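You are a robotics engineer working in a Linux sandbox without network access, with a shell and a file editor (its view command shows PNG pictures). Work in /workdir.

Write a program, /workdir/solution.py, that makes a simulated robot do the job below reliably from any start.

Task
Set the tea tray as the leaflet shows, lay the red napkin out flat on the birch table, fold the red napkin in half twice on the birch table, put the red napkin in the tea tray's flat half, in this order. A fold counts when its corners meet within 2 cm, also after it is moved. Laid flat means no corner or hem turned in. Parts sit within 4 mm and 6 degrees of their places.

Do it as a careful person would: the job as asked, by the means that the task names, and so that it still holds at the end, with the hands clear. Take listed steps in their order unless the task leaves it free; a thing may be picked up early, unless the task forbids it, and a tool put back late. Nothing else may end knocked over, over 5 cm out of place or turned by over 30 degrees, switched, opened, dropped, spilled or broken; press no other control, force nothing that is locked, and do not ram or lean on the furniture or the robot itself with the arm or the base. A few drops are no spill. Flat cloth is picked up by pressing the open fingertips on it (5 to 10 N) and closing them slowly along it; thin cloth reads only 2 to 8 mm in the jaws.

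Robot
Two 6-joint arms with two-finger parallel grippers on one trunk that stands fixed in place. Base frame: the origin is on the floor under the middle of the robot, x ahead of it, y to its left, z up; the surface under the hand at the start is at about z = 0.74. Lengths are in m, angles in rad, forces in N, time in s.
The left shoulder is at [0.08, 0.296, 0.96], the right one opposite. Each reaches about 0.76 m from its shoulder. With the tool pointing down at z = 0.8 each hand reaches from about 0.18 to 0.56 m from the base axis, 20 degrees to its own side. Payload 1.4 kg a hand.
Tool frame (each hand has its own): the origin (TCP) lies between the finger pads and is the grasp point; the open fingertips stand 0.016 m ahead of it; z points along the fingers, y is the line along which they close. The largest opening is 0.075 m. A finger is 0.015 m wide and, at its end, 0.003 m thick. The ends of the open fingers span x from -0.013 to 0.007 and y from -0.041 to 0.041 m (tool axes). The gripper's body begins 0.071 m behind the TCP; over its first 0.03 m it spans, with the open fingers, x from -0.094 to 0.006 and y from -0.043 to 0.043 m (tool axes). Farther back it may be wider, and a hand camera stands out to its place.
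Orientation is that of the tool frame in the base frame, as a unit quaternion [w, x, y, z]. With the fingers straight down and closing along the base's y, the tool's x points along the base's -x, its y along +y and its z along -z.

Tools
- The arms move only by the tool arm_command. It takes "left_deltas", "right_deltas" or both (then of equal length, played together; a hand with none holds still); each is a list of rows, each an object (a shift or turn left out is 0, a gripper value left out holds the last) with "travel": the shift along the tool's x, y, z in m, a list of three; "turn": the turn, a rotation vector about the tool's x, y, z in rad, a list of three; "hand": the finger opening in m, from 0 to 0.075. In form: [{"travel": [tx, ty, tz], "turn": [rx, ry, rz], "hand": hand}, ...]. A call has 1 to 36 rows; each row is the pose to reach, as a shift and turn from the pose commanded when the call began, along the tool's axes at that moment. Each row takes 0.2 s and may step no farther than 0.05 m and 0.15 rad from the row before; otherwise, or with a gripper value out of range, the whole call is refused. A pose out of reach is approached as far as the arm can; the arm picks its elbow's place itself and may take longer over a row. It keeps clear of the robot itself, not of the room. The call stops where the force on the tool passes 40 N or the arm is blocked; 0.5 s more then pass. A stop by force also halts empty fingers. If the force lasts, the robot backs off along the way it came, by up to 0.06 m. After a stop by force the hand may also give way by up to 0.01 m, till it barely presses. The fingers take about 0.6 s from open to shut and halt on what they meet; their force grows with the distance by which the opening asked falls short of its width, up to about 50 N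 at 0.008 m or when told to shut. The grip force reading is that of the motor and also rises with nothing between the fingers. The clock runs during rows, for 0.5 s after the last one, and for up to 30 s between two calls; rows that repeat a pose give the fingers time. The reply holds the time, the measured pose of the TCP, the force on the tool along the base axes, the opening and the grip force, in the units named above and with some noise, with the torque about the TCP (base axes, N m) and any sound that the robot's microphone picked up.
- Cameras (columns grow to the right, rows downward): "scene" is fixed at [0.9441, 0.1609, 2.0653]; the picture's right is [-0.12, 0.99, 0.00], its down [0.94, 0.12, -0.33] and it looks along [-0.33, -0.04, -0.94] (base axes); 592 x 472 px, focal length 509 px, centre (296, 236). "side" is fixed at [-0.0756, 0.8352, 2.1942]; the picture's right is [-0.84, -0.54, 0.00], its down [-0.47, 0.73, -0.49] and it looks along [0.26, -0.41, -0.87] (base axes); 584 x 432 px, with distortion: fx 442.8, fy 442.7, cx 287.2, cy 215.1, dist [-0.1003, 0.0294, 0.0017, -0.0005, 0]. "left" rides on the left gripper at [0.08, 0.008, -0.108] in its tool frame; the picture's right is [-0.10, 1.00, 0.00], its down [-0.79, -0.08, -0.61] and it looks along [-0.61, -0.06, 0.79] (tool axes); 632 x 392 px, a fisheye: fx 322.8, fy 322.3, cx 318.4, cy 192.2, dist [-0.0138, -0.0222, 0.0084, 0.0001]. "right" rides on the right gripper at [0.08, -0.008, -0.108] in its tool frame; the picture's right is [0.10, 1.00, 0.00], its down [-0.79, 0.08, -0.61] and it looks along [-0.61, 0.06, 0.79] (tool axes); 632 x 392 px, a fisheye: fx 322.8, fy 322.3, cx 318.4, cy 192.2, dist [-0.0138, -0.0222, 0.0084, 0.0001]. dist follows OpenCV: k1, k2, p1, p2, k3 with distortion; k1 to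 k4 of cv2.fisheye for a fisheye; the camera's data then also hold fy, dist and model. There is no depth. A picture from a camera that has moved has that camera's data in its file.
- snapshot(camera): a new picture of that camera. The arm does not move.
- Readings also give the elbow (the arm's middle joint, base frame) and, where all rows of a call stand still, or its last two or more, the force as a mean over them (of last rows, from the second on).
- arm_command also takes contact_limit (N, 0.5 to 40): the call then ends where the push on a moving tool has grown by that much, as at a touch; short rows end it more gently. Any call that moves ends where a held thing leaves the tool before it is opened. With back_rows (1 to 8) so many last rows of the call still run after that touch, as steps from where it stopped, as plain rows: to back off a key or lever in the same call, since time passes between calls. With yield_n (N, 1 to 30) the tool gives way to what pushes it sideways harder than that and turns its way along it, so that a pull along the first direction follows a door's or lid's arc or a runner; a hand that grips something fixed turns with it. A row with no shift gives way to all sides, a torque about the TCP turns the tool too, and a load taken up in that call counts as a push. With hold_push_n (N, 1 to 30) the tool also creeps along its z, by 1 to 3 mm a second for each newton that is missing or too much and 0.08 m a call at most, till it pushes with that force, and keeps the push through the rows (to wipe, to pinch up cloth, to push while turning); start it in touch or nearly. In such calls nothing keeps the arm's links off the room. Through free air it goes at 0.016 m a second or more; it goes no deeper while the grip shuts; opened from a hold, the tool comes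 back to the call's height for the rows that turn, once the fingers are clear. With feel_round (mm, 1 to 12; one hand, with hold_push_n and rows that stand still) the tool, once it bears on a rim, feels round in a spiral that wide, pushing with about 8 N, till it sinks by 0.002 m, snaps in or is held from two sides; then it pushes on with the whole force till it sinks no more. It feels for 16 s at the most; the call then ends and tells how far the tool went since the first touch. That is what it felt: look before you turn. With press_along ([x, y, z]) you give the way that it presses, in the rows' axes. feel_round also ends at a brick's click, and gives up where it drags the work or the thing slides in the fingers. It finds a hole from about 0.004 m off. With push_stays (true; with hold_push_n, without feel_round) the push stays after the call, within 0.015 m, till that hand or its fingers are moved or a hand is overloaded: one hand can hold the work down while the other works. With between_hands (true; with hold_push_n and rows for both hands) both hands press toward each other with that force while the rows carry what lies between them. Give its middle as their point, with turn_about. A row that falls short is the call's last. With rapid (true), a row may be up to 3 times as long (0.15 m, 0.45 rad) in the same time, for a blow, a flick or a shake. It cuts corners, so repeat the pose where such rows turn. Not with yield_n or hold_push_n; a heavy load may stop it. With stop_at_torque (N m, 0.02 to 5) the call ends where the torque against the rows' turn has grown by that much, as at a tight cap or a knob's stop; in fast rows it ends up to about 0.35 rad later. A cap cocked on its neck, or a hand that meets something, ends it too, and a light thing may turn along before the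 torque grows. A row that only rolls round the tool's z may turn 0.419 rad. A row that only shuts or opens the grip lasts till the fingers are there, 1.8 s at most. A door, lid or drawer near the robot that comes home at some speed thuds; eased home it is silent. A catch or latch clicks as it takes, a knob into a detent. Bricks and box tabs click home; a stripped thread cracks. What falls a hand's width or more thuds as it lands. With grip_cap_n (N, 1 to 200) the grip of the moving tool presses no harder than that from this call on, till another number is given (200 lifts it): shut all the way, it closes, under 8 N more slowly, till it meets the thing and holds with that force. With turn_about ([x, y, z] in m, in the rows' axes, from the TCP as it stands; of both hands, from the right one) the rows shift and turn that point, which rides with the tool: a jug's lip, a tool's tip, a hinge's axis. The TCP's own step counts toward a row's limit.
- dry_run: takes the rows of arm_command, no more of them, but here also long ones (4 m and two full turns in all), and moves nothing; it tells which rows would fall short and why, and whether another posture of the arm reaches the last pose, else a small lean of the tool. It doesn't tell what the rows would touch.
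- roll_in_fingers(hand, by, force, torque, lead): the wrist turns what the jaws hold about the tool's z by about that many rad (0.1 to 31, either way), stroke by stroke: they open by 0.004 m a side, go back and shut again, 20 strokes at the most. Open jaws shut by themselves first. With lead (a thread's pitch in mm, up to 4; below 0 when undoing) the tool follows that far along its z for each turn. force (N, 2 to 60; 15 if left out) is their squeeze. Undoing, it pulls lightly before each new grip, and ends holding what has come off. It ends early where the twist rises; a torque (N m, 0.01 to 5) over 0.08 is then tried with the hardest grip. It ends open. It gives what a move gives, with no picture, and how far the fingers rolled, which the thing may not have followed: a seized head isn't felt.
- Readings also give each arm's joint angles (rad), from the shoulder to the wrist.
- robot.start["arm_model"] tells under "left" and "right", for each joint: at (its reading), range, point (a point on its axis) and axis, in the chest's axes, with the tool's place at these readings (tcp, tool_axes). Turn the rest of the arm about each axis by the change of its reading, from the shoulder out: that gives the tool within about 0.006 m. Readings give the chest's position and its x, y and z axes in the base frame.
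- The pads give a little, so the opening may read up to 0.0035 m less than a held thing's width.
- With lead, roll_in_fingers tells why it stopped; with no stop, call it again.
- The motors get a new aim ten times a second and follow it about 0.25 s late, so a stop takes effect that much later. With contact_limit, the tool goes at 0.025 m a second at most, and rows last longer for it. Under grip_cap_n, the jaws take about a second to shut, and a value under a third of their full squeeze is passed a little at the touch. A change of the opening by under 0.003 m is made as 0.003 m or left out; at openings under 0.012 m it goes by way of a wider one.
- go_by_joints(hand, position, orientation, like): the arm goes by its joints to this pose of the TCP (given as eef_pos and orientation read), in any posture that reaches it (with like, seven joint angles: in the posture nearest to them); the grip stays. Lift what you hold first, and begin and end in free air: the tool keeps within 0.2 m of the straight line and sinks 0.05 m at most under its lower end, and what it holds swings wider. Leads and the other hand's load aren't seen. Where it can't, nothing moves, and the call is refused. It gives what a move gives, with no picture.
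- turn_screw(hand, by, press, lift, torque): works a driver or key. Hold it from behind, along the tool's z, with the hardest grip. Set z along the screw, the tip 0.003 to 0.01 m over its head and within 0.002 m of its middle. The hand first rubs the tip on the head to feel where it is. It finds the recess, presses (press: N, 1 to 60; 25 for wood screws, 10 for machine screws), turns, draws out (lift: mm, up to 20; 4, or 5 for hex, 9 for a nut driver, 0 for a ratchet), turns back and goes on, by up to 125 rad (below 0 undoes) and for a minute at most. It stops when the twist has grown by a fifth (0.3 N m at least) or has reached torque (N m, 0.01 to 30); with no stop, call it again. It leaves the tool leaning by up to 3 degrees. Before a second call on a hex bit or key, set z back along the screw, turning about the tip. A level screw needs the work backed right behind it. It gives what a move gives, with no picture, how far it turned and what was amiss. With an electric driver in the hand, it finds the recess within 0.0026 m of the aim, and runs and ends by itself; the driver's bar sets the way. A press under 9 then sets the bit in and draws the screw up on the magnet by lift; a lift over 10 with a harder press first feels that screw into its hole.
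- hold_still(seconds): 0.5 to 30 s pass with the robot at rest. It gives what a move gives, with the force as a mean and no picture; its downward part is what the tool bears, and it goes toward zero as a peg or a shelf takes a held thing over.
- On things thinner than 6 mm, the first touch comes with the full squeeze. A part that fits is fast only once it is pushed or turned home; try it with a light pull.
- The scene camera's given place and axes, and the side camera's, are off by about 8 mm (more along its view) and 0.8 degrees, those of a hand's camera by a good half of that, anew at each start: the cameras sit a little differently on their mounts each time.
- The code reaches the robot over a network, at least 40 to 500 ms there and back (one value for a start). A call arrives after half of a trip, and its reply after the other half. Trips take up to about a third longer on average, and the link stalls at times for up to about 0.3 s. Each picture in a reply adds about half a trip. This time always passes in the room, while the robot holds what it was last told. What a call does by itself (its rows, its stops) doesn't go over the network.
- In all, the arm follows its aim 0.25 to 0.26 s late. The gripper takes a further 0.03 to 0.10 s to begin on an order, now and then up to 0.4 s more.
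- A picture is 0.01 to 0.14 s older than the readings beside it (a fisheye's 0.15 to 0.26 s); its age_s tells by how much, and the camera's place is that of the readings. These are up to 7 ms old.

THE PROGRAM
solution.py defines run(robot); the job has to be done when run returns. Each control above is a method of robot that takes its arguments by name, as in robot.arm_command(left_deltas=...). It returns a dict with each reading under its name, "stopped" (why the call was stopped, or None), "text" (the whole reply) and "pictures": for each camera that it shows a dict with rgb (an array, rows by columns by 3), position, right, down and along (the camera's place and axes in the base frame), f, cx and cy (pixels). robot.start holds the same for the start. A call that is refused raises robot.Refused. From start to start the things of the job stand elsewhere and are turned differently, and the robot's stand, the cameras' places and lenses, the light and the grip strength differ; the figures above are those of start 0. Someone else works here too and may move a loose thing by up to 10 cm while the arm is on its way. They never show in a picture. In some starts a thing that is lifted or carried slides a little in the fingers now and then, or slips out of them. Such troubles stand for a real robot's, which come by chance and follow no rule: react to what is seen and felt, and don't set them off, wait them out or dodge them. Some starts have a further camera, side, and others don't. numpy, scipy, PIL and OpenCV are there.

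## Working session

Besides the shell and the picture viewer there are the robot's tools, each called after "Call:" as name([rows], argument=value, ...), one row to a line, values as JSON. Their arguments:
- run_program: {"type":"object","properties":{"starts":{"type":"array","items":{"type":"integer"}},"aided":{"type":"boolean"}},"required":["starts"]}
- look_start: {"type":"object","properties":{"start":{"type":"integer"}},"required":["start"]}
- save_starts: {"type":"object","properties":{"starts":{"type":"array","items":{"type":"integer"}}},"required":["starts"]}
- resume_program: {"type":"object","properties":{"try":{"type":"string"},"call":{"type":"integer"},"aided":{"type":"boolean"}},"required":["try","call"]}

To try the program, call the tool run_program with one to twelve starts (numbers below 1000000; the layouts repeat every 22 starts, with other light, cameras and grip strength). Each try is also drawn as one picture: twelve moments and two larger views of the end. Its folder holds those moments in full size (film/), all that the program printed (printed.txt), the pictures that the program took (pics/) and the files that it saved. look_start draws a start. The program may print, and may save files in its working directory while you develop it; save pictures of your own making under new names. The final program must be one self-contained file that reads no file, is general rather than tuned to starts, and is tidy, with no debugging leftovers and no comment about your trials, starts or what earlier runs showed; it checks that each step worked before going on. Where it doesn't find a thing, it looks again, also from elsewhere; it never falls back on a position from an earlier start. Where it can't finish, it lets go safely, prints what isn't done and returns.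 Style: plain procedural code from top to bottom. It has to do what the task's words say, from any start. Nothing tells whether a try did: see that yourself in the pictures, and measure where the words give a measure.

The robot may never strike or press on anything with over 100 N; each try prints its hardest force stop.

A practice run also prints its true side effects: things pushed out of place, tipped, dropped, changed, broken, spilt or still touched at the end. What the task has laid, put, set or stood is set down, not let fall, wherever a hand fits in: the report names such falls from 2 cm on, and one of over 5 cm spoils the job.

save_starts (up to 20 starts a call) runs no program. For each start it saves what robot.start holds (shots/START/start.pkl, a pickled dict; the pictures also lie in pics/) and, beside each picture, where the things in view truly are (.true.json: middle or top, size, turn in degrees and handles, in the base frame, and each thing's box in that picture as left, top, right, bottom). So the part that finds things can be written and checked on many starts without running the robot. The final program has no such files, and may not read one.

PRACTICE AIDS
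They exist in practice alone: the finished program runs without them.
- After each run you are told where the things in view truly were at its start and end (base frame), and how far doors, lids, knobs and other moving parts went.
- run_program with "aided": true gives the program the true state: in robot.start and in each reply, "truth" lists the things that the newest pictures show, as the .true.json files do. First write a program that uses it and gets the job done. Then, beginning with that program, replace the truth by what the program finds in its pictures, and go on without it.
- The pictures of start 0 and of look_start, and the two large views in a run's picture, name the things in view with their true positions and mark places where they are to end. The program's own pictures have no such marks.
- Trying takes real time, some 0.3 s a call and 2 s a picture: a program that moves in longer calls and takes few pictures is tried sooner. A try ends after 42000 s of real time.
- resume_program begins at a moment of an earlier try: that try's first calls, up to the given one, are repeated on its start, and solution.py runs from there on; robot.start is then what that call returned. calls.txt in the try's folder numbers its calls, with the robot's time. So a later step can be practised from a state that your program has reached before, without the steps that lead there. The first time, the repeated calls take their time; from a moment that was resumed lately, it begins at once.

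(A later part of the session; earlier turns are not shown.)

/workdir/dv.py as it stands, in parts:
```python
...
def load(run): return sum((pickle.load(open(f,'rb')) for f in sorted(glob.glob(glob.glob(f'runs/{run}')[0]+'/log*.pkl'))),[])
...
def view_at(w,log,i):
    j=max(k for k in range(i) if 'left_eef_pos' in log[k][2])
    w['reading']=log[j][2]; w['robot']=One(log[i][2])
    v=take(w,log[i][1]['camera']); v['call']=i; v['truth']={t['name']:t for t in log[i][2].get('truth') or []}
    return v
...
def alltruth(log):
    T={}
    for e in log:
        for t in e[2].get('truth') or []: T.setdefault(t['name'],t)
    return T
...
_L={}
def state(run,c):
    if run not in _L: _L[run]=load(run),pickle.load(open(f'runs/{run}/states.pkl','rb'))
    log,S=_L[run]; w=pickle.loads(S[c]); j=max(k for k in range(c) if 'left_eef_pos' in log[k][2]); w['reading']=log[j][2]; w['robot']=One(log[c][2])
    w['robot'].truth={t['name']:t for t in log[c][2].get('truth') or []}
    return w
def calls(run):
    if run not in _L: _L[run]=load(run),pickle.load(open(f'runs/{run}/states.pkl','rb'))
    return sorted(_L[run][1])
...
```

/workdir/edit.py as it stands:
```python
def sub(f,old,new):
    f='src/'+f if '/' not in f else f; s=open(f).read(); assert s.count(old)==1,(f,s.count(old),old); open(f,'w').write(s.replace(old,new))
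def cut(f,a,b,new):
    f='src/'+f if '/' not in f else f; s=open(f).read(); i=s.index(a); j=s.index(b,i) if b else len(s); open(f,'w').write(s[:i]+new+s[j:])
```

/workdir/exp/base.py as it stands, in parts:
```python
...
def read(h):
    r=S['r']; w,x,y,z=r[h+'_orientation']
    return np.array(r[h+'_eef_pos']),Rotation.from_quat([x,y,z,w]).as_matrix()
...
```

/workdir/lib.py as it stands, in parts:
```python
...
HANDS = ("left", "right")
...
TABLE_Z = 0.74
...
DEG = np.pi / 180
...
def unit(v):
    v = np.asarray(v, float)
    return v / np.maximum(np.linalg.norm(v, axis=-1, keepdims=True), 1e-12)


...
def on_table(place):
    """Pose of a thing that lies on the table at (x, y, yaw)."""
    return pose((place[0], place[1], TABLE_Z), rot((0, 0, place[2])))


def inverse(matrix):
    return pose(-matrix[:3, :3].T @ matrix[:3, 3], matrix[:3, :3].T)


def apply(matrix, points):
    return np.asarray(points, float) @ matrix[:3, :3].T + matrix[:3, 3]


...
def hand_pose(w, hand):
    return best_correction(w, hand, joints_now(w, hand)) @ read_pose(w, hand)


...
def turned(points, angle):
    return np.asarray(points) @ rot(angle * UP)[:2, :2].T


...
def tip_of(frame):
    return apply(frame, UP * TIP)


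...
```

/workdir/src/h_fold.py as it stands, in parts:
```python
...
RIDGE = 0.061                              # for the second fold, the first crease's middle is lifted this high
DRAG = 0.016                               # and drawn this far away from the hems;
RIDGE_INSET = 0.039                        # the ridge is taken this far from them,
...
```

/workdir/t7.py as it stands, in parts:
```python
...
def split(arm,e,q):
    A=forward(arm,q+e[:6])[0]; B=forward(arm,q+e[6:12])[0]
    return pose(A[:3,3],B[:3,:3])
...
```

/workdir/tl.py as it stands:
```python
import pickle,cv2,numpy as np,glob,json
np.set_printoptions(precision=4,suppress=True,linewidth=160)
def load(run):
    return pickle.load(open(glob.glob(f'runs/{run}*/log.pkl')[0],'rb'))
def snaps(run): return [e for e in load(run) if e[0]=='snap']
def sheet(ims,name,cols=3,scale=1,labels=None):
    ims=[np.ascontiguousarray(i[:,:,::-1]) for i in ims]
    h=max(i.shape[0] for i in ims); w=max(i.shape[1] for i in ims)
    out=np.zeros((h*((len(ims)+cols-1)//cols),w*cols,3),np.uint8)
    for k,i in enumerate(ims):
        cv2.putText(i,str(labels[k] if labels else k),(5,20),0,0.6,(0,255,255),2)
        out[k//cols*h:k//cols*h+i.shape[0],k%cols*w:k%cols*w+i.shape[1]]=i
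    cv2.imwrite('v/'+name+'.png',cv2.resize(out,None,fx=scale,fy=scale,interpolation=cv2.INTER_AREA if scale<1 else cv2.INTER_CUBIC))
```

```bash
cd /workdir && cat > t186.py <<'E'
from dv import *
import sys,dv,os
R=pickle.load(open('ridges.pkl','rb')) if os.path.exists('ridges.pkl') else {}
for d in sorted(glob.glob('runs/14[125689]*')):
    run=d[5:]
    if run in R: continue
    S=[(int(l.split()[1]),l.split()[2],l) for l in open(f'runs/{run}/dbg.txt') if l.startswith('SHOT')]
    r=[s for s in S if s[1]=='ridge']; t=[s for s in S if s[1]=='took']
    R[run]=None
    if r and t:
        calls(run); log=dv._L[run][0]; out={}
        for tag,(c,_,l) in (('ridge',r[0]),('took',t[0])):
            w=state(run,c); v=view_at(w,log,c); T=alltruth(log[:40]); n=v['truth'].get('red napkin')
            p=n and apply(on_table(w['places']['table'])@inverse(on_table(np.r_[T['birch table']['top'][:2],0])),n['own_corners'])
            v={k:x for k,x in v.items() if k!='truth'}; v['rgb']=np.uint8(np.clip(v['rgb'],0,255))
            v={k:x for k,x in v.items() if k=='rgb' or np.size(x)<1000}
            out[tag]=dict(view=v,hands={h:hand_pose(w,h) for h in HANDS},corners=p,w=eval(l.split(' w ')[1]),trail=w['trail'])
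        R[run]=out; dv._L.clear()
pickle.dump(R,open('ridges.pkl','wb'))
K=sorted([k for k in R if R[k]],key=lambda k:-R[k]['took']['w'][1])
ims=[];L=[]
for k in K[:48]:
    im=R[k]['ridge']['view']['rgb'][20:260,176:456].astype(np.float32); ims.append(np.uint8(np.clip(255*(im/np.percentile(im,99.5))**.9,0,255))); L.append(k[-3:]+' '+str(R[k]['took']['w']))
sheet(ims,'a',8,.8,L)
E
timeout 550 python3 t186.py
```

```text
Traceback (most recent call last):
  File "/workdir/t186.py", line 20, in <module>
    K=sorted([k for k in R if R[k]],key=lambda k:-R[k]['took']['w'][1])
  File "/workdir/t186.py", line 20, in <lambda>
    K=sorted([k for k in R if R[k]],key=lambda k:-R[k]['took']['w'][1])
                                                  ~~~~^^^^^^^^
TypeError: list indices must be integers or slices, not str
```

View /workdir/v/a.png

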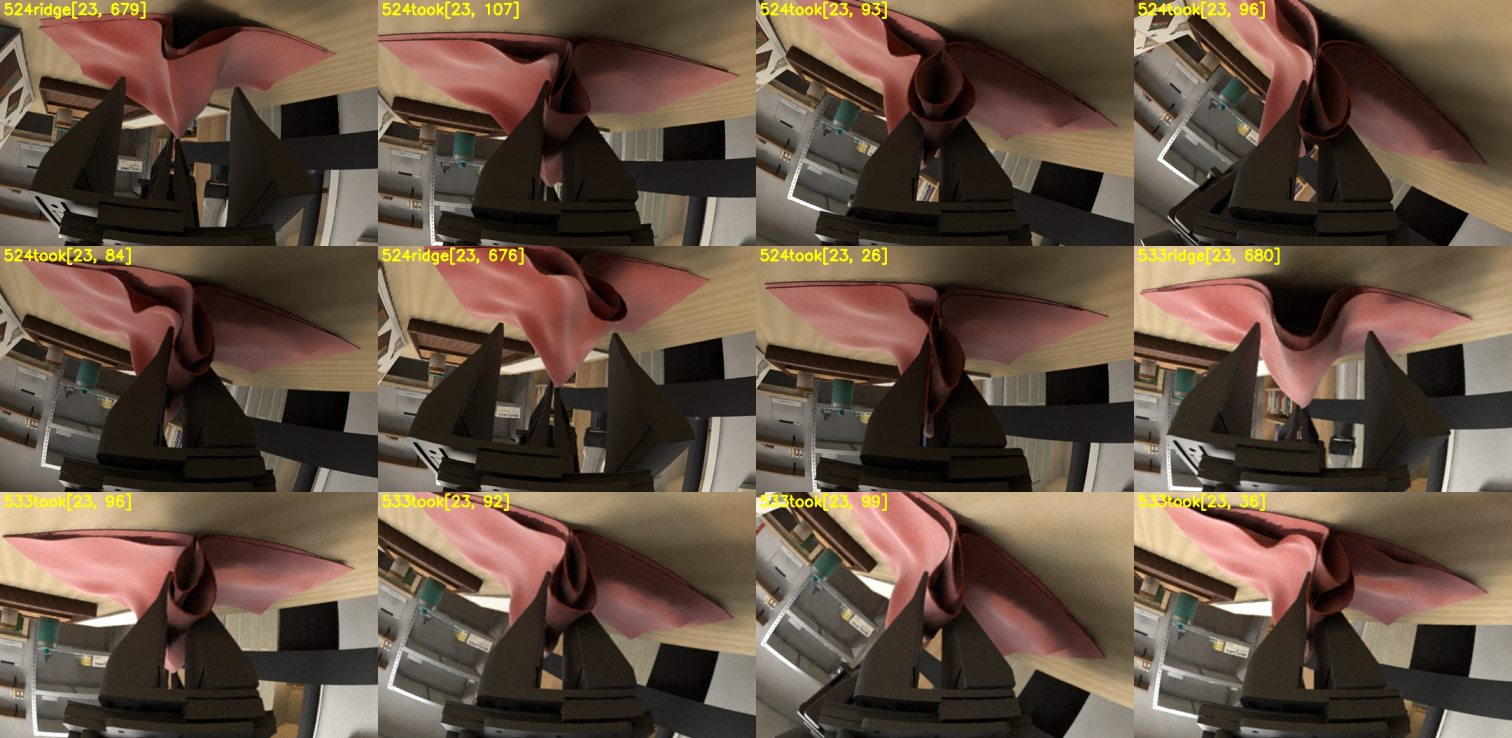

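```bash
cd /workdir && sed -i 's/ridges.pkl/ridges2.pkl/g' t186.py && timeout 550 python3 t186.py
```

```text
(no output)
```

View /workdir/v/a.png

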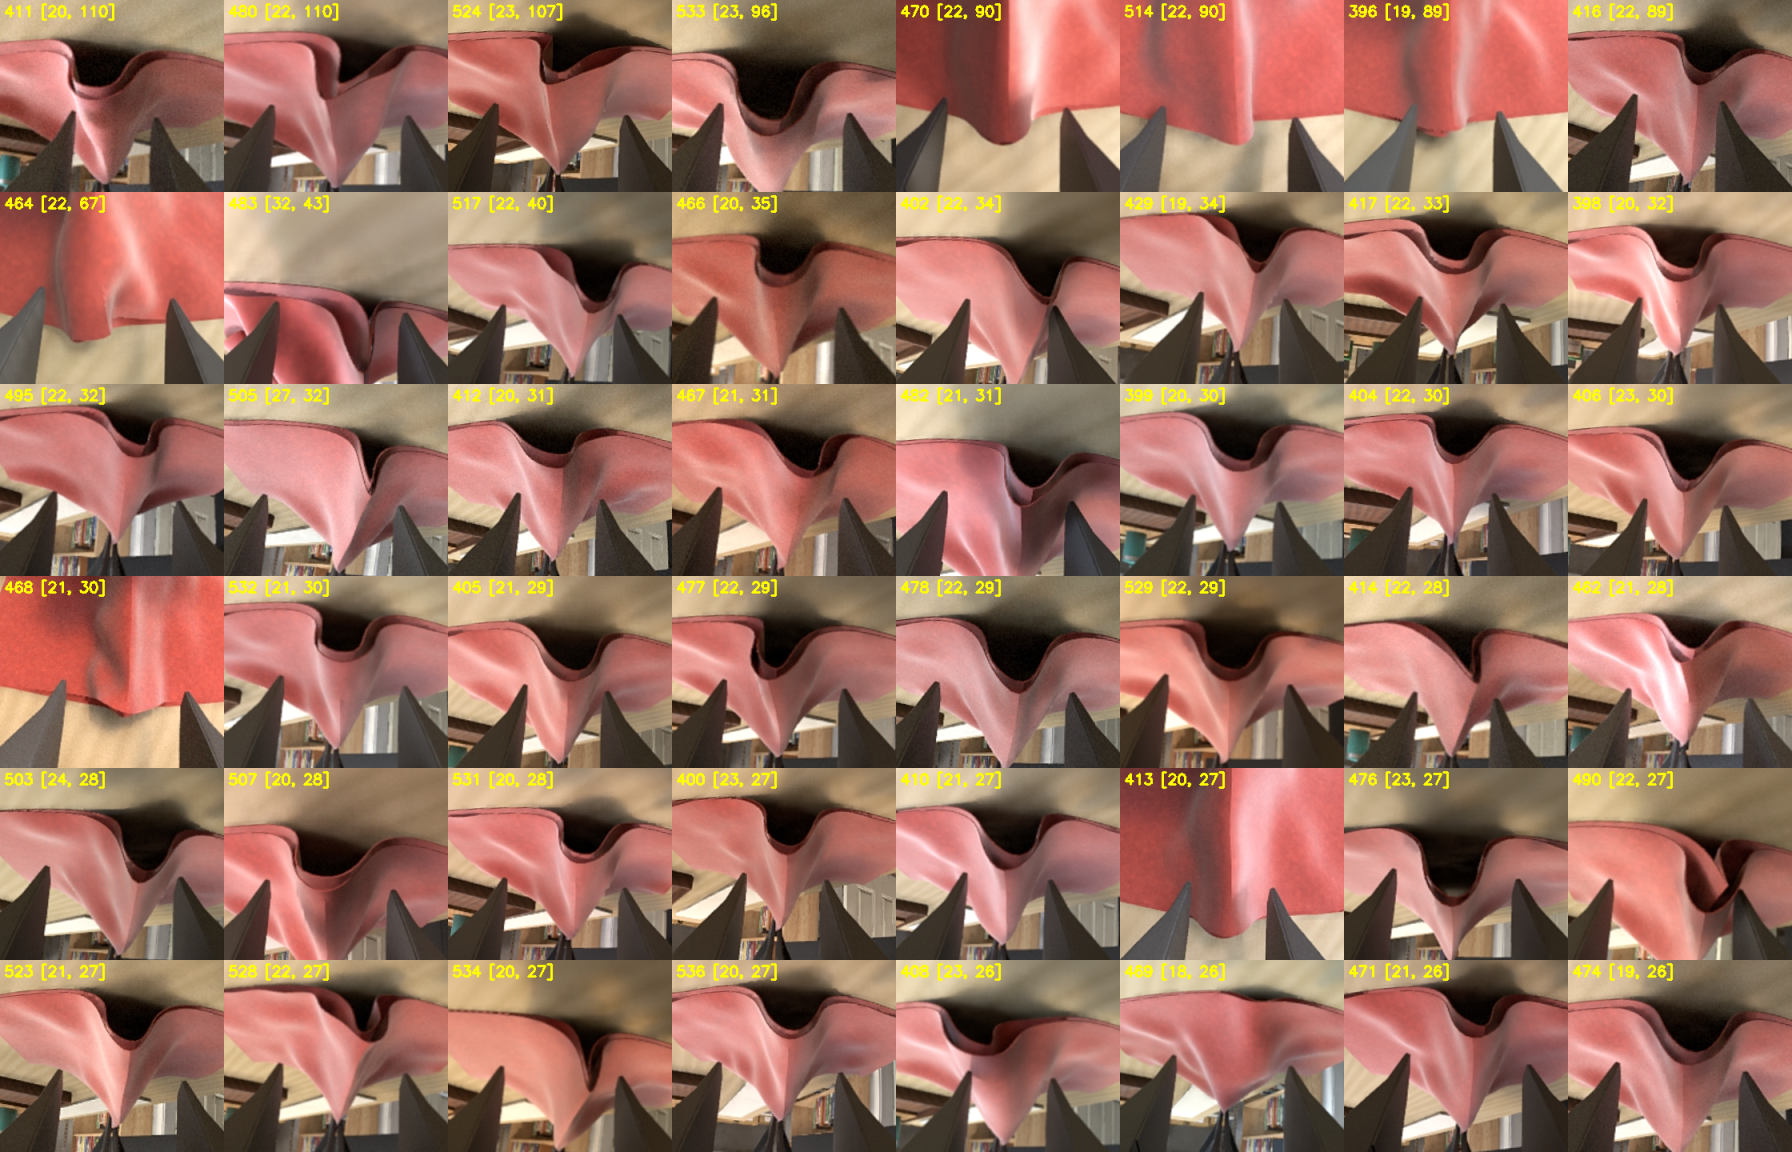

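```bash
cd /workdir && cat > t187.py <<'E'
from dv import *
import re,subprocess
R=pickle.load(open('ridges2.pkl','rb'))
B={l.split()[1]:l for l in subprocess.run('python3 t136.py 141,142,145,146,148,149',shell=True,capture_output=True,text=True).stdout.split('\n') if l[:1]=='1'}
rows=[]
for k,r in R.items():
    if not r or k[-3:] not in B or r['took']['corners'] is None: continue
    b=B[k[-3:]]; o=[int(c) for c in b.split()[2]]
    t=r['took']; tr=t['trail']; L,Rr=(tip_of(t['hands'][h]) for h in HANDS)
    al=unit((Rr-L)[:2]); lat=turned(al,np.pi/2)
    p=t['corners'][o]; d=np.linalg.norm(p-Rr,axis=1)*1000; dl=np.linalg.norm(p-L,axis=1)*1000
    p0=r['ridge']['corners'][o]
    off=lambda i,j:((Rr-(p0[i]+p0[j])/2)[:2]@lat)*1000
    inset=((p0.mean(0)-Rr)[:2]@al)*1000
    fo=b.split('| fo')[1].split('|')[0] if '| fo' in b else ''
    flip=t['hands']['right'][2,0]>0
    rows.append((t['w'][1],f"{k[-3:]} {b.split()[2]} {'' if flip else 'F'} w{t['w']} off in {off(0,2):5.1f} out {off(1,3):5.1f} | asym in {d[0]-d[2]:5.1f} out {d[1]-d[3]:5.1f} | left in {dl[0]-dl[2]:5.1f} | sum in {d[0]+d[2]:4.0f} out {d[1]+d[3]:4.0f} z {(Rr[2]-TABLE_Z)*1000:4.1f} |{fo}"))
for _,s in sorted(rows,reverse=True): print(s)
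E
python3 t187.py
```

```text
480 3021 F w[22, 110] off in   2.6 out  -2.6 | asym in   0.3 out   7.3 | left in   3.7 | sum in  255 out  236 z 11.8 |   6 -14 , -1 -12 , -4  10 g26 
411 3021 F w[20, 110] off in  -0.9 out -10.3 | asym in   6.1 out  20.8 | left in   6.5 | sum in  254 out  241 z 11.1 |  -7  -2 ,  7 -25 ,  4  -2 g27 
524 3021 F w[23, 107] off in   6.2 out  -3.9 | asym in  -2.5 out  11.1 | left in  -1.1 | sum in  248 out  234 z 11.9 |  -4  -2 ,  2 -20 ,  4   3 g23 
533 3021 F w[23, 96] off in  -2.6 out  -9.5 | asym in   3.3 out  14.8 | left in   0.9 | sum in  242 out  231 z  9.4 |   6 -12 ,  5 -11 , -4   9 g23 
514 3021  w[22, 90] off in  -1.6 out  -4.5 | asym in   1.1 out   6.8 | left in   1.2 | sum in  247 out  229 z 13.3 | 138 -29 ,148 -40 , 55  19 g160
470 3021  w[22, 90] off in  -3.8 out  -8.4 | asym in   5.8 out  11.4 | left in   3.5 | sum in  239 out  233 z 11.1 | 101 -59 ,108 -75 , 10   2 g131
416 3021 F w[22, 89] off in  -3.7 out  -9.7 | asym in   3.8 out  20.2 | left in  -3.5 | sum in  253 out  238 z  8.9 |  98 -73 ,100 -89 , 10   4 g134
396 3021  w[19, 89] off in   1.3 out  -4.8 | asym in   1.8 out  12.6 | left in   0.3 | sum in  239 out  226 z 10.6 |  -1  -8 ,  5 -12 ,  8  -3 g15 
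464 3021  w[22, 67] off in   7.1 out  -8.9 | asym in   1.3 out  23.1 | left in   2.5 | sum in  255 out  234 z 10.2 |  -4   7 , -5   8 , -5   0 g10 
483 3021 F w[32, 43] off in  12.7 out   9.0 | asym in  -5.0 out  -3.3 | left in   5.3 | sum in  240 out  226 z 14.4 |   5 -53 , 14  -6 , 19  -1 g54
517 3021 F w[22, 40] off in   5.6 out  -2.4 | asym in   6.6 out  19.2 | left in   9.9 | sum in  245 out  233 z 14.1 |   3  -4 , -1  -7 ,  0   0 g11 
466 3021 F w[20, 35] off in   3.1 out  -4.2 | asym in   1.5 out  13.7 | left in  -0.6 | sum in  246 out  231 z 16.0 |  -6  -4 ,  8  -8 , 13  -1 g19 
429 3021 F w[19, 34] off in   5.3 out   1.2 | asym in   3.8 out  17.9 | left in   6.2 | sum in  219 out  212 z 11.8 |   3  -4 , -7   4 , -4   6 g15 
402 3021 F w[22, 34] off in   5.0 out   3.6 | asym in   6.8 out   9.6 | left in  10.2 | sum in  253 out  242 z 14.6 |  -2  -4 , -4  -2 , -2   3 g8 
417 3021 F w[22, 33] off in   0.9 out  -8.2 | asym in  20.2 out  31.1 | left in  18.2 | sum in  236 out  219 z 12.9 |  -6  -4 ,  1 -13 , -0   1 g14 
505 2310 F w[27, 32] off in  -1.0 out  -2.9 | asym in   9.1 out   3.8 | left in   7.9 | sum in  215 out  214 z 11.6 |  -4  -0 , -6   5 , -8   4 g9 
495 3021 F w[22, 32] off in   1.4 out  -7.0 | asym in  12.6 out  23.5 | left in  10.3 | sum in  250 out  238 z 11.2 |   0  -5 , -5  -3 , -1   1 g10 
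398 3021 F w[20, 32] off in   2.1 out  -4.0 | asym in   6.7 out  24.7 | left in   2.8 | sum in  244 out  220 z 11.4 |  -4  -3 , 11 -21 ,  8  -4 g25 
482 3021 F w[21, 31] off in   2.0 out  -2.5 | asym in   4.6 out  19.8 | left in   3.2 | sum in  250 out  232 z 11.7 |   2  -8 ,  6 -10 ,  8   1 g12 
467 3021 F w[21, 31] off in   3.1 out  -2.5 | asym in   2.2 out   9.2 | left in   0.1 | sum in  218 out  215 z 12.1 |   4  -4 ,  3   2 ,  4   3 g8 
412 3021 F w[20, 31] off in   1.0 out  -0.8 | asym in -20.8 out -12.9 | left in -18.4 | sum in  234 out  227 z 10.7 |   3  -5 , -3   5 ,  4   7 g12 
532 3021 F w[21, 30] off in   2.4 out  -5.7 | asym in  22.2 out  32.5 | left in  17.9 | sum in  228 out  215 z 13.7 |  -2  -3 ,  2 -11 , -0   2 g14 
468 1203  w[21, 30] off in   2.7 out   6.6 | asym in  -6.5 out  -0.2 | left in  -5.4 | sum in  233 out  243 z 13.9 |   4   4 , -6   3 , -3  -3 g10 
406 3021 F w[23, 30] off in  -0.1 out  -1.0 | asym in  12.0 out  10.1 | left in  13.5 | sum in  227 out  228 z 11.8 |  -3  -3 ,  4  -7 ,  5 -10 g11 
404 3021 F w[22, 30] off in  -0.6 out  -1.8 | asym in  -0.3 out   2.0 | left in   1.2 | sum in  250 out  241 z 10.7 |  -2  -2 , -7   3 , -2   4 g9 
399 3021 F w[20, 30] off in   1.8 out  -8.0 | asym in  -4.7 out  18.4 | left in  -5.1 | sum in  248 out  223 z 10.9 |   2  -6 ,  1 -12 ,  4   6 g20 
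529 3021 F w[22, 29] off in   8.2 out   0.4 | asym in   7.9 out  18.4 | left in  15.2 | sum in  244 out  235 z 15.0 |   1  -4 , -1  -5 ,  0   1 g9 
478 3021 F w[22, 29] off in   5.9 out   3.4 | asym in   6.1 out   4.6 | left in   7.3 | sum in  215 out  215 z 14.7 |   8 -12 ,  0  -3 ,  0  -1 g14 
477 3021 F w[22, 29] off in  -1.7 out  -7.5 | asym in  -3.6 out   2.4 | left in  -5.3 | sum in  220 out  208 z 10.6 |   3  -5 ,  9  -9 , 10  -2 g13 
405 3021 F w[21, 29] off in  -3.3 out  -7.3 | asym in   7.5 out  16.0 | left in   2.9 | sum in  209 out  198 z  8.9 |  -1  -8 , -5  -7 , -5  -1 g12 
531 3021 F w[20, 28] off in   6.2 out  -2.1 | asym in   1.3 out   5.5 | left in   2.6 | sum in  216 out  209 z 13.2 |   2  -8 ,  4 -11 ,  3  -1 g15 
507 3021 F w[20, 28] off in   1.8 out  -4.4 | asym in   1.8 out  11.2 | left in   3.7 | sum in  222 out  212 z  9.7 |  -0  -7 , -2  -6 ,  2   1 g9 
503 3021 F w[24, 28] off in   6.9 out   3.3 | asym in   4.5 out   9.6 | left in   9.2 | sum in  217 out  215 z 14.4 |   2  -5 , -1   1 ,  2   2 g8 
462 3021 F w[21, 28] off in   5.7 out  -0.2 | asym in  -0.3 out   9.2 | left in   4.6 | sum in  248 out  230 z 14.6 |  -3  -8 ,  3 -13 ,  4   1 g17 
414 2310 F w[22, 28] off in  -1.0 out  -0.7 | asym in   2.4 out   3.0 | left in  -0.8 | sum in  219 out  214 z 10.8 |  -2  -2 , -1  -2 , -2   1 g3 
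536 3021 F w[20, 27] off in  -1.5 out  -4.6 | asym in  -2.1 out   0.8 | left in  -0.2 | sum in  213 out  212 z 10.8 |  -4  -4 , -1  -3 ,  0   0 g8 
534 2310 F w[20, 27] off in   1.7 out  -0.2 | asym in   7.9 out   2.9 | left in   4.7 | sum in  218 out  220 z 13.8 |  -1  -3 , -0   2 , -3   2 g5 
528 0132 F w[22, 27] off in   1.4 out   8.1 | asym in  -0.3 out  -5.1 | left in   1.3 | sum in  218 out  217 z 11.0 |  -1 -11 , -6   7 , -5   5 g19 
523 3021 F w[21, 27] off in   4.4 out  -0.5 | asym in  -4.4 out   3.3 | left in  -2.1 | sum in  217 out  216 z 11.1 |   2 -11 , -6   1 , -4   5 g17 
490 3201 F w[22, 27] off in   6.1 out   6.7 | asym in   1.3 out   1.1 | left in  -2.6 | sum in  223 out  215 z 11.4 |   5 -23 , 12 -15 , 14  -8 g24 
476 3021 F w[23, 27] off in   2.7 out  -1.7 | asym in   0.2 out  18.6 | left in   2.0 | sum in  219 out  206 z 13.9 |   2  -4 , -5  -1 ,  0   3 g11 
413 3021  w[20, 27] off in   9.6 out   2.9 | asym in  -2.8 out   2.9 | left in   2.7 | sum in  219 out  218 z 12.0 |   2  -1 ,  1  -1 ,  2  -0 g5 
410 3021 F w[21, 27] off in  -6.6 out -11.5 | asym in   6.3 out  26.0 | left in  -2.5 | sum in  241 out  223 z 16.0 |   1  -3 , -1   0 ,  7   4 g10 
400 3021 F w[23, 27] off in   3.0 out  -2.2 | asym in  -1.0 out  13.4 | left in  -2.4 | sum in  212 out  202 z 10.9 |   1  -2 , -3  -2 ,  1   2 g8 
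530 3021 F w[22, 26] off in   5.5 out   0.3 | asym in  -5.8 out   4.8 | left in  -2.3 | sum in  219 out  214 z 11.0 |   2  -2 , -9   2 , -5   6 g15 
519 0132 F w[20, 26] off in  -4.6 out   4.7 | asym in   1.0 out  -6.6 | left in  -3.9 | sum in  214 out  208 z 13.3 |   6 -24 , -4   1 , -3   2 g28 
497 3021 F w[19, 26] off in   4.2 out  -0.5 | asym in   1.7 out  15.3 | left in   4.3 | sum in  214 out  203 z 12.7 |   8  -9 ,  6  -8 ,  6   1 g13 
474 3021 F w[19, 26] off in   2.2 out  -3.9 | asym in  -4.5 out   1.1 | left in  -2.9 | sum in  215 out  211 z 11.2 |  -0  -6 ,  6  -7 ,  7  -1 g10 
471 3021 F w[21, 26] off in   0.8 out  -5.8 | asym in  -7.9 out   0.3 | left in  -3.4 | sum in  221 out  210 z 10.7 |   3  -3 ,  6 -12 ,  9  -0 g16 
469 3021 F w[18, 26] off in  -7.4 out -14.6 | asym in  -7.8 out  13.2 | left in -15.4 | sum in  264 out  245 z 10.9 |   5  -9 , 25 -20 , 25   0 g37
408 3021 F w[23, 26] off in  -0.7 out  -6.9 | asym in  32.2 out  39.7 | left in  14.6 | sum in  248 out  246 z 10.8 |  -3   3 , -4   6 ,  0   6 g7 
516 3021 F w[22, 25] off in   4.3 out   2.7 | asym in  -3.2 out   0.1 | left in   1.1 | sum in  214 out  214 z 12.3 |  -1  -7 , -1   1 , -0   2 g9 
501 3021  w[21, 25] off in  -5.6 out  -6.8 | asym in  -0.1 out   1.1 | left in  -0.1 | sum in  214 out  213 z 11.3 |   1  -8 ,  2  -2 ,  1   2 g10 
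465 3021 F w[20, 25] off in   1.6 out  -5.1 | asym in  -0.0 out  11.3 | left in  -3.2 | sum in  221 out  212 z 12.8 |   3 -17 ,  0  -7 ,  4   2 g19 
409 3021 F w[21, 25] off in   4.5 out  -2.6 | asym in   4.6 out  23.3 | left in   3.5 | sum in  246 out  225 z 13.3 |  -4  -7 ,  5 -15 ,  8   1 g19 
401 3021 F w[23, 25] off in  -0.2 out  -2.6 | asym in   2.5 out   3.2 | left in   0.8 | sum in  215 out  218 z 11.5 |   2  -1 , -1   4 , -1   1 g8 
463 3021 F w[19, 24] off in   4.8 out   2.8 | asym in   5.3 out  10.9 | left in   9.3 | sum in  215 out  207 z 13.7 |   1  -7 ,  5  -1 ,  7   2 g11 
492 3021 F w[19, 19] off in  -2.1 out  -4.8 | asym in   3.4 out  -3.1 | left in   2.8 | sum in  285 out  254 z 11.2 | -14  14 ,-223  47 ,-231  52 g237
472 3021 F w[22, 0] off in  -1.7 out   0.5 | asym in   3.1 out  -0.8 | left in   2.2 | sum in  305 out  303 z 13.0 |
415 3021 F w[19, 0] off in   9.9 out  -2.0 | asym in -21.6 out   3.4 | left in  -3.6 | sum in  301 out  302 z 11.2 |  40   3 , 63 -25 ,-37   2 g104
```

```bash
cd /workdir && cat > t188.py <<'E'
from dv import *
import re,subprocess
R=pickle.load(open('ridges2.pkl','rb'))
B={l.split()[1]:l for l in subprocess.run('python3 t136.py 141,142,145,146,148,149',shell=True,capture_output=True,text=True).stdout.split('\n') if l[:1]=='1'}
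rows=[]
for k,r in R.items():
    if not r or k[-3:] not in B or r['took']['corners'] is None: continue
    b=B[k[-3:]]; o=[int(c) for c in b.split()[2]]
    t=r['took']; L,Rr=(tip_of(t['hands'][h]) for h in HANDS)
    al=unit((Rr-L)[:2]); lat=turned(al,np.pi/2)
    p=t['corners'][o]; d=np.linalg.norm(p-Rr,axis=1)*1000
    p0=r['ridge']['corners'][o]; D=lambda p,i,j:np.linalg.norm(p[i]-p[j])*1000
    g=b.split('| fo')[1].split('|')[0].split()[-1] if '| fo' in b else ''
    H=t['hands']['right']
    rows.append((D(p0,0,2),f"{k[-3:]} w{t['w'][1]:4d} ridge span in {D(p0,0,2):4.0f} out {D(p0,1,3):4.0f} | took {D(p,0,2):4.0f} {D(p,1,3):4.0f} sum {d[0]+d[2]:4.0f} | zR {(Rr[2]-TABLE_Z)*1000:4.1f} zL {(L[2]-TABLE_Z)*1000:4.1f} LR {np.linalg.norm((Rr-L)[:2])*1000:4.0f} lean {np.arccos(-H[2,2])/DEG:3.0f} roll {np.arcsin(H[2,1])/DEG:4.1f} {g}"))
for _,s in sorted(rows): print(s)
E
python3 t188.py
```

```text
483 w  43 ridge span in  256 out  241 | took  233  224 sum  240 | zR 14.4 zL 64.4 LR   73 lean  35 roll -0.7 g54
519 w  26 ridge span in  259 out  252 | took  196  191 sum  214 | zR 13.3 zL 66.0 LR   74 lean  40 roll -0.5 g28
534 w  27 ridge span in  260 out  258 | took  196  200 sum  218 | zR 13.8 zL 63.4 LR   74 lean  40 roll -0.4 g5
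528 w  27 ridge span in  261 out  259 | took  198  197 sum  218 | zR 11.0 zL 63.7 LR   75 lean  40 roll  0.2 g19
505 w  32 ridge span in  261 out  262 | took  193  191 sum  215 | zR 11.6 zL 64.8 LR   74 lean  40 roll -0.0 g9
468 w  30 ridge span in  261 out  267 | took  219  229 sum  233 | zR 13.9 zL 64.2 LR   75 lean  40 roll  0.2 g10
490 w  27 ridge span in  262 out  255 | took  207  196 sum  223 | zR 11.4 zL 65.1 LR   75 lean  35 roll -0.2 g24
401 w  25 ridge span in  263 out  265 | took  193  196 sum  215 | zR 11.5 zL 65.6 LR   71 lean  40 roll -0.0 g8
465 w  25 ridge span in  264 out  254 | took  197  189 sum  221 | zR 12.8 zL 65.5 LR   74 lean  40 roll -0.0 g19
414 w  28 ridge span in  266 out  260 | took  201  194 sum  219 | zR 10.8 zL 63.3 LR   70 lean  40 roll -0.2 g3
517 w  40 ridge span in  266 out  260 | took  229  219 sum  245 | zR 14.1 zL 64.4 LR   76 lean  40 roll  0.0 g11
406 w  30 ridge span in  266 out  267 | took  211  215 sum  227 | zR 11.8 zL 63.1 LR   72 lean  41 roll  0.3 g11
476 w  27 ridge span in  266 out  257 | took  199  186 sum  219 | zR 13.9 zL 62.7 LR   76 lean  40 roll -0.4 g11
477 w  29 ridge span in  267 out  257 | took  205  190 sum  220 | zR 10.6 zL 62.9 LR   73 lean  40 roll  0.0 g13
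532 w  30 ridge span in  268 out  260 | took  205  193 sum  228 | zR 13.7 zL 64.4 LR   73 lean  40 roll -0.1 g14
533 w  96 ridge span in  268 out  264 | took  226  211 sum  242 | zR  9.4 zL 63.1 LR   72 lean  41 roll -0.2 g23
400 w  27 ridge span in  268 out  259 | took  192  182 sum  212 | zR 10.9 zL 64.7 LR   73 lean  41 roll -0.5 g8
503 w  28 ridge span in  268 out  267 | took  200  199 sum  217 | zR 14.4 zL 63.7 LR   76 lean  40 roll -0.0 g8
516 w  25 ridge span in  268 out  263 | took  196  196 sum  214 | zR 12.3 zL 63.7 LR   71 lean  40 roll -0.2 g9
429 w  34 ridge span in  268 out  262 | took  199  192 sum  219 | zR 11.8 zL 63.4 LR   69 lean  41 roll -0.2 g15
398 w  32 ridge span in  268 out  261 | took  229  201 sum  244 | zR 11.4 zL 62.6 LR   72 lean  40 roll -0.1 g25
405 w  29 ridge span in  269 out  261 | took  190  178 sum  209 | zR  8.9 zL 64.9 LR   74 lean  35 roll  0.2 g12
531 w  28 ridge span in  269 out  263 | took  198  192 sum  216 | zR 13.2 zL 63.0 LR   75 lean  40 roll -0.4 g15
413 w  27 ridge span in  269 out  267 | took  194  195 sum  219 | zR 12.0 zL 63.7 LR   77 lean  36 roll  0.8 g5
409 w  25 ridge span in  269 out  258 | took  230  210 sum  246 | zR 13.3 zL 65.5 LR   73 lean  35 roll -0.5 g19
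467 w  31 ridge span in  269 out  266 | took  196  192 sum  218 | zR 12.1 zL 65.0 LR   71 lean  36 roll  0.8 g8
523 w  27 ridge span in  270 out  264 | took  195  193 sum  217 | zR 11.1 zL 64.8 LR   73 lean  40 roll  0.1 g17
536 w  27 ridge span in  270 out  266 | took  194  194 sum  213 | zR 10.8 zL 64.3 LR   73 lean  40 roll  0.2 g8
463 w  24 ridge span in  270 out  262 | took  198  191 sum  215 | zR 13.7 zL 65.4 LR   73 lean  35 roll -0.4 g11
482 w  31 ridge span in  270 out  261 | took  232  216 sum  250 | zR 11.7 zL 64.5 LR   72 lean  31 roll -0.2 g12
402 w  34 ridge span in  271 out  261 | took  235  226 sum  253 | zR 14.6 zL 64.7 LR   73 lean  35 roll -0.8 g8
471 w  26 ridge span in  271 out  263 | took  200  188 sum  221 | zR 10.7 zL 63.1 LR   71 lean  35 roll  0.1 g16
410 w  27 ridge span in  272 out  266 | took  217  197 sum  241 | zR 16.0 zL 63.6 LR   69 lean  42 roll  1.3 g10
411 w 110 ridge span in  272 out  265 | took  237  226 sum  254 | zR 11.1 zL 64.9 LR   70 lean  40 roll -0.2 g27
480 w 110 ridge span in  272 out  263 | took  235  220 sum  255 | zR 11.8 zL 62.6 LR   75 lean  40 roll  0.1 g26
501 w  25 ridge span in  272 out  266 | took  194  192 sum  214 | zR 11.3 zL 65.6 LR   75 lean  36 roll -0.4 g10
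524 w 107 ridge span in  272 out  267 | took  230  215 sum  248 | zR 11.9 zL 63.9 LR   76 lean  40 roll -0.3 g23
507 w  28 ridge span in  272 out  264 | took  198  191 sum  222 | zR  9.7 zL 68.3 LR   71 lean  30 roll  0.1 g9
466 w  35 ridge span in  272 out  261 | took  228  215 sum  246 | zR 16.0 zL 64.0 LR   71 lean  35 roll  0.1 g19
497 w  26 ridge span in  272 out  266 | took  202  190 sum  214 | zR 12.7 zL 65.2 LR   72 lean  35 roll -0.3 g13
416 w  89 ridge span in  273 out  264 | took  240  223 sum  253 | zR  8.9 zL 64.4 LR   73 lean  35 roll  0.7 g134
478 w  29 ridge span in  273 out  269 | took  201  201 sum  215 | zR 14.7 zL 63.8 LR   74 lean  40 roll -0.6 g14
530 w  26 ridge span in  273 out  267 | took  196  191 sum  219 | zR 11.0 zL 63.7 LR   74 lean  40 roll -0.0 g15
495 w  32 ridge span in  274 out  269 | took  232  221 sum  250 | zR 11.2 zL 63.8 LR   72 lean  40 roll  0.1 g10
404 w  30 ridge span in  274 out  267 | took  233  226 sum  250 | zR 10.7 zL 61.5 LR   74 lean  40 roll -0.3 g9
470 w  90 ridge span in  274 out  269 | took  221  216 sum  239 | zR 11.1 zL 64.2 LR   70 lean  25 roll  0.1 g131
399 w  30 ridge span in  274 out  263 | took  231  206 sum  248 | zR 10.9 zL 63.2 LR   73 lean  40 roll -0.0 g20
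474 w  26 ridge span in  274 out  269 | took  199  196 sum  215 | zR 11.2 zL 65.4 LR   75 lean  35 roll -0.1 g10
529 w  29 ridge span in  275 out  271 | took  229  223 sum  244 | zR 15.0 zL 63.9 LR   77 lean  40 roll -0.3 g9
396 w  89 ridge span in  275 out  267 | took  221  208 sum  239 | zR 10.6 zL 64.7 LR   71 lean  36 roll -0.3 g15
514 w  90 ridge span in  275 out  271 | took  234  214 sum  247 | zR 13.3 zL 65.3 LR   75 lean  30 roll  0.1 g160
417 w  33 ridge span in  276 out  267 | took  216  201 sum  236 | zR 12.9 zL 64.1 LR   69 lean  41 roll -0.6 g14
464 w  67 ridge span in  279 out  268 | took  243  218 sum  255 | zR 10.2 zL 63.0 LR   76 lean  35 roll  0.3 g10
408 w  26 ridge span in  279 out  275 | took  237  237 sum  248 | zR 10.8 zL 63.4 LR   74 lean  41 roll -0.1 g7
492 w  19 ridge span in  279 out  263 | took  271  234 sum  285 | zR 11.2 zL 64.0 LR   69 lean  41 roll -0.3 g237
412 w  31 ridge span in  280 out  272 | took  221  215 sum  234 | zR 10.7 zL 64.1 LR   73 lean  35 roll  0.1 g12
462 w  28 ridge span in  282 out  269 | took  235  217 sum  248 | zR 14.6 zL 63.8 LR   75 lean  40 roll -0.5 g17
415 w   0 ridge span in  300 out  302 | took  300  301 sum  301 | zR 11.2 zL 62.5 LR   72 lean  40 roll  0.1 g104
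472 w   0 ridge span in  303 out  300 | took  303  300 sum  305 | zR 13.0 zL 63.8 LR   75 lean  30 roll -0.8 
469 w  26 ridge span in  305 out  297 | took  258  239 sum  264 | zR 10.9 zL 62.6 LR   69 lean  40 roll -0.1 g37
```

```bash
cd /workdir; for r in 094 095 114 115 116; do for d in runs/${r}_*; do echo -n "$d "; grep -h "^SHOT" $d/dbg.txt | awk '$3=="ridge"||$3=="took"||$3=="fold2"||$3=="fold1"' | python3 -c "
import sys,re
for l in sys.stdin:
    t=l.split()[2]
    try:
        s=eval(re.search(r'sides (\[.*?\])',l).group(1)); dg=eval(re.search(r'diag (\[.*?\])',l).group(1)); w=eval(l.split(' w ')[1])
    except: continue
    if t=='fold1': print('| f1',sorted(s)[:2],end=' ')
    if t=='ridge': print('r',sorted(s)[2:],end=' ')
    if t=='took': print('t',sorted(s)[2:],w,end=' ')
    if t=='fold2': print('g',max(s+dg),end=' ')
print()
"; done; done 2>&1 | cut -c6-230
```

```text
094_start208 r [283, 286] r [276, 278] t [233, 236] [23, 30] g 11 
095_start208 r [254, 257] r [236, 240] t [179, 182] [23, 27] g 28 
114_start286 
114_start287 | f1 [9, 13] r [280, 287] t [228, 238] [20, 31] g 10 
114_start288 | f1 [6, 29] 
114_start289 | f1 [6, 10] r [276, 284] t [232, 239] [20, 36] g 15 
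114_start290 | f1 [4, 8] 
114_start291 | f1 [7, 11] r [275, 283] t [234, 240] [19, 36] g 11 
114_start292 | f1 [8, 10] r [283, 287] t [216, 234] [21, 29] g 30 
114_start294 | f1 [8, 20] r [297, 297] t [229, 240] [20, 120] g 54 
114_start295 | f1 [6, 12] r [286, 295] t [231, 236] [29, 31] g 16 
114_start296 | f1 [9, 25] r [292, 303] t [255, 275] [20, 125] g 91 
114_start298 | f1 [1, 6] r [284, 288] t [236, 237] [21, 30] g 7 
114_start300 | f1 [6, 8] r [278, 281] t [230, 235] [21, 34] g 18 
115_start308 | f1 [7, 11] g 312 g 312 g 312 g 312 
115_start309 
115_start310 | f1 [4, 13] r [263, 274] t [193, 199] [20, 26] g 10 
115_start311 | f1 [13, 27] r [239, 253] t [178, 185] [19, 29] g 30 
115_start312 | f1 [3, 9] r [282, 291] t [231, 232] [22, 32] g 45 | f1 [4, 6] g 316 g 316 g 316 g 316 
115_start314 | f1 [5, 9] r [267, 272] t [231, 236] [22, 32] g 7 | f1 [4, 7] r [255, 262] t [192, 195] [22, 27] g 11 
115_start316 | f1 [4, 7] r [268, 271] t [206, 206] [21, 34] g 20 
115_start318 | f1 [9, 13] r [277, 285] t [227, 233] [28, 30] g 8 
115_start321 | f1 [11, 12] r [256, 263] t [199, 213] [22, 89] r [203, 211] t [194, 195] [22, 81] r [190, 196] t [181, 186] [22, 27] g 32 
115_start322 | f1 [3, 9] r [267, 278] t [230, 239] [21, 36] g 10 
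115_start323 | f1 [6, 7] r [256, 259] t [190, 193] [20, 27] g 5 | f1 [4, 4] r [281, 284] t [236, 239] [20, 27] g 62 
115_start329 | f1 [5, 8] r [254, 260] t [185, 197] [20, 27] g 21 | f1 [4, 4] r [280, 280] t [249, 250] [20, 31] g 62 
116_start330 | f1 [8, 16] r [259, 274] t [192, 198] [23, 27] g 13 
116_start331 | f1 [7, 9] r [263, 270] t [201, 204] [23, 26] g 6 
116_start333 | f1 [9, 17] r [257, 268] t [216, 231] [21, 33] g 10 
116_start334 | f1 [5, 14] r [263, 272] t [205, 228] [21, 29] g 15 
116_start335 | f1 [6, 8] r [262, 265] t [197, 199] [20, 28] g 8 
116_start336 | f1 [12, 26] r [250, 262] t [215, 217] [22, 29] g 35 
116_start337 | f1 [7, 25] r [262, 268] t [181, 191] [21, 32] g 12 
116_start339 | f1 [26, 46] | f1 [10, 21] r [260, 261] t [204, 223] [22, 31] g 16 
116_start340 | f1 [5, 6] r [259, 266] t [197, 197] [20, 23] r [195, 195] t [193, 193] [20, 27] g 7 
116_start341 
116_start343 | f1 [7, 9] r [261, 262] t [189, 190] [20, 26] g 4 
116_start345 
```

```bash
cd /workdir && python3 - <<'E'
from edit import *
sub('h_fold.py', "DRAG = 0.016 ", "DRAG = 0.023 ")
E
cat build.py; ./build.py --final; wc solution.py; cat > t189.py <<'E'
import ast,re,builtins,symtable
s=open('solution.py').read(); t=ast.parse(s)
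names=[n.id for n in ast.walk(t) if isinstance(n,ast.Name) and isinstance(n.ctx,ast.Load)]
top=[]
for n in t.body:
    if isinstance(n,ast.FunctionDef): top.append(n.name)
    elif isinstance(n,ast.Assign): top+=[x.id for x in ast.walk(n) if isinstance(x,ast.Name) and isinstance(x.ctx,ast.Store)]
    elif isinstance(n,(ast.Import,ast.ImportFrom)): top+=[(a.asname or a.name) for a in n.names]
print('unused',[n for n in top if n not in names]); print('twice',[n for n in set(top) if top.count(n)>1])
def walk(tb):
    for y in tb.get_symbols():
        if y.is_global() and y.is_referenced() and y.get_name() not in top and not hasattr(builtins,y.get_name()): print('undefined',tb.get_name(),y.get_name())
    for c in tb.get_children(): walk(c)
walk(symtable.symtable(s,'s','exec'))
for f in ast.walk(t):
    if isinstance(f,ast.FunctionDef):
        ld={x.id for x in ast.walk(f) if isinstance(x,ast.Name) and isinstance(x.ctx,ast.Load)}
        st={x.id for x in ast.walk(f) if isinstance(x,ast.Name) and isinstance(x.ctx,ast.Store)}|{a.arg for a in f.args.args+f.args.kwonlyargs}
        u=[x for x in st-ld if x!='_']
        if u: print('unused local',f.name,u)
keys=re.findall(r'w(?:\[|\.get\(|\.setdefault\(|\.pop\()"([a-z ]+)"',s); print('keys once',[k for k in set(keys) if s.count('"'+k+'"')<2])
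L=s.split('\n'); print('long',[(i+1,len(l)) for i,l in enumerate(L) if len(l)>125], max(map(len,L)), sum(len(l)>120 for l in L))
print([l.strip() for l in L if 'print(' in l or 'DBG' in l or 'truth' in l])
E
python3 t189.py; sed -n 1,30p solution.py
```

```text
#!/usr/bin/env python3
import sys,glob
final='--final' in sys.argv; extra=[a for a in sys.argv[1:] if not a.startswith('--')]
s=''.join(open(f).read() for f in sorted(glob.glob('src/*.py')))
if final: s=''.join(l for l in s.splitlines(True) if not l.rstrip().endswith('#DBG')).rstrip()+'\n'
else:
    open('lib.py','w').write(s+'\ndef run(robot): pass\n'*('def run(' not in s)+open('src_dev.py').read())
    s+=''.join(open(f).read() for f in extra)+open('src_dev.py').read()
compile(s,'solution.py','exec')
if '--lib' not in sys.argv: open('solution.py','w').write(s)
  2870  19244 147540 solution.py
unused ['run']
twice []
unused local calibrate ['share']
unused local bring ['name']
unused local first_fold ['mark']
unused local second_fold ['mark']
unused local draw_into_tray ['mark']
keys once ['hand', 'deadline']
long [(532, 131), (920, 138), (941, 127), (962, 126), (1002, 130), (1009, 131), (1039, 129), (1041, 134), (1043, 137), (1159, 126), (1171, 127), (1316, 131), (1333, 126), (1581, 129), (1740, 129), (1807, 126), (1861, 134), (1876, 129), (2088, 126), (2120, 128), (2158, 126), (2204, 130), (2206, 130), (2285, 141), (2357, 126), (2402, 126), (2484, 127)] 141 59
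['print("Not done: the " + " and the ".join(doubtful) + " no longer seem to sit right in the tray.")', 'print(f"Stopped: {trouble}. Not done: {\', \'.join(STEPS[w[\'steps done\']:])}.")', 'print(f"The hands could not be taken out of the way: {refusal}")']
"""Set the tea tray, lay the napkin flat, fold it twice and put it in the tray.

Poses are 4 x 4 matrices in the base frame; lengths are in metres and angles in radians.
The dict `w` holds all that the program knows about the robot and the room.
"""
from itertools import product

import cv2
import numpy as np
from scipy.optimize import least_squares
from scipy.spatial.distance import cdist
from scipy.spatial.transform import Rotation

HANDS = ("left", "right")
JOINTS = [0, 1, 3, 4, 5, 6]            # the readings list a seventh joint, which is rigid
TABLE_Z = 0.74
OPEN = 0.075
TIP = 0.016                            # the fingertips stand this far ahead of the TCP
UP = np.array([0.0, 0.0, 1.0])
DEG = np.pi / 180


# ---------------------------------------------------------------- geometry

def unit(v):
    v = np.asarray(v, float)
    return v / np.maximum(np.linalg.norm(v, axis=-1, keepdims=True), 1e-12)


def rot(v):
```

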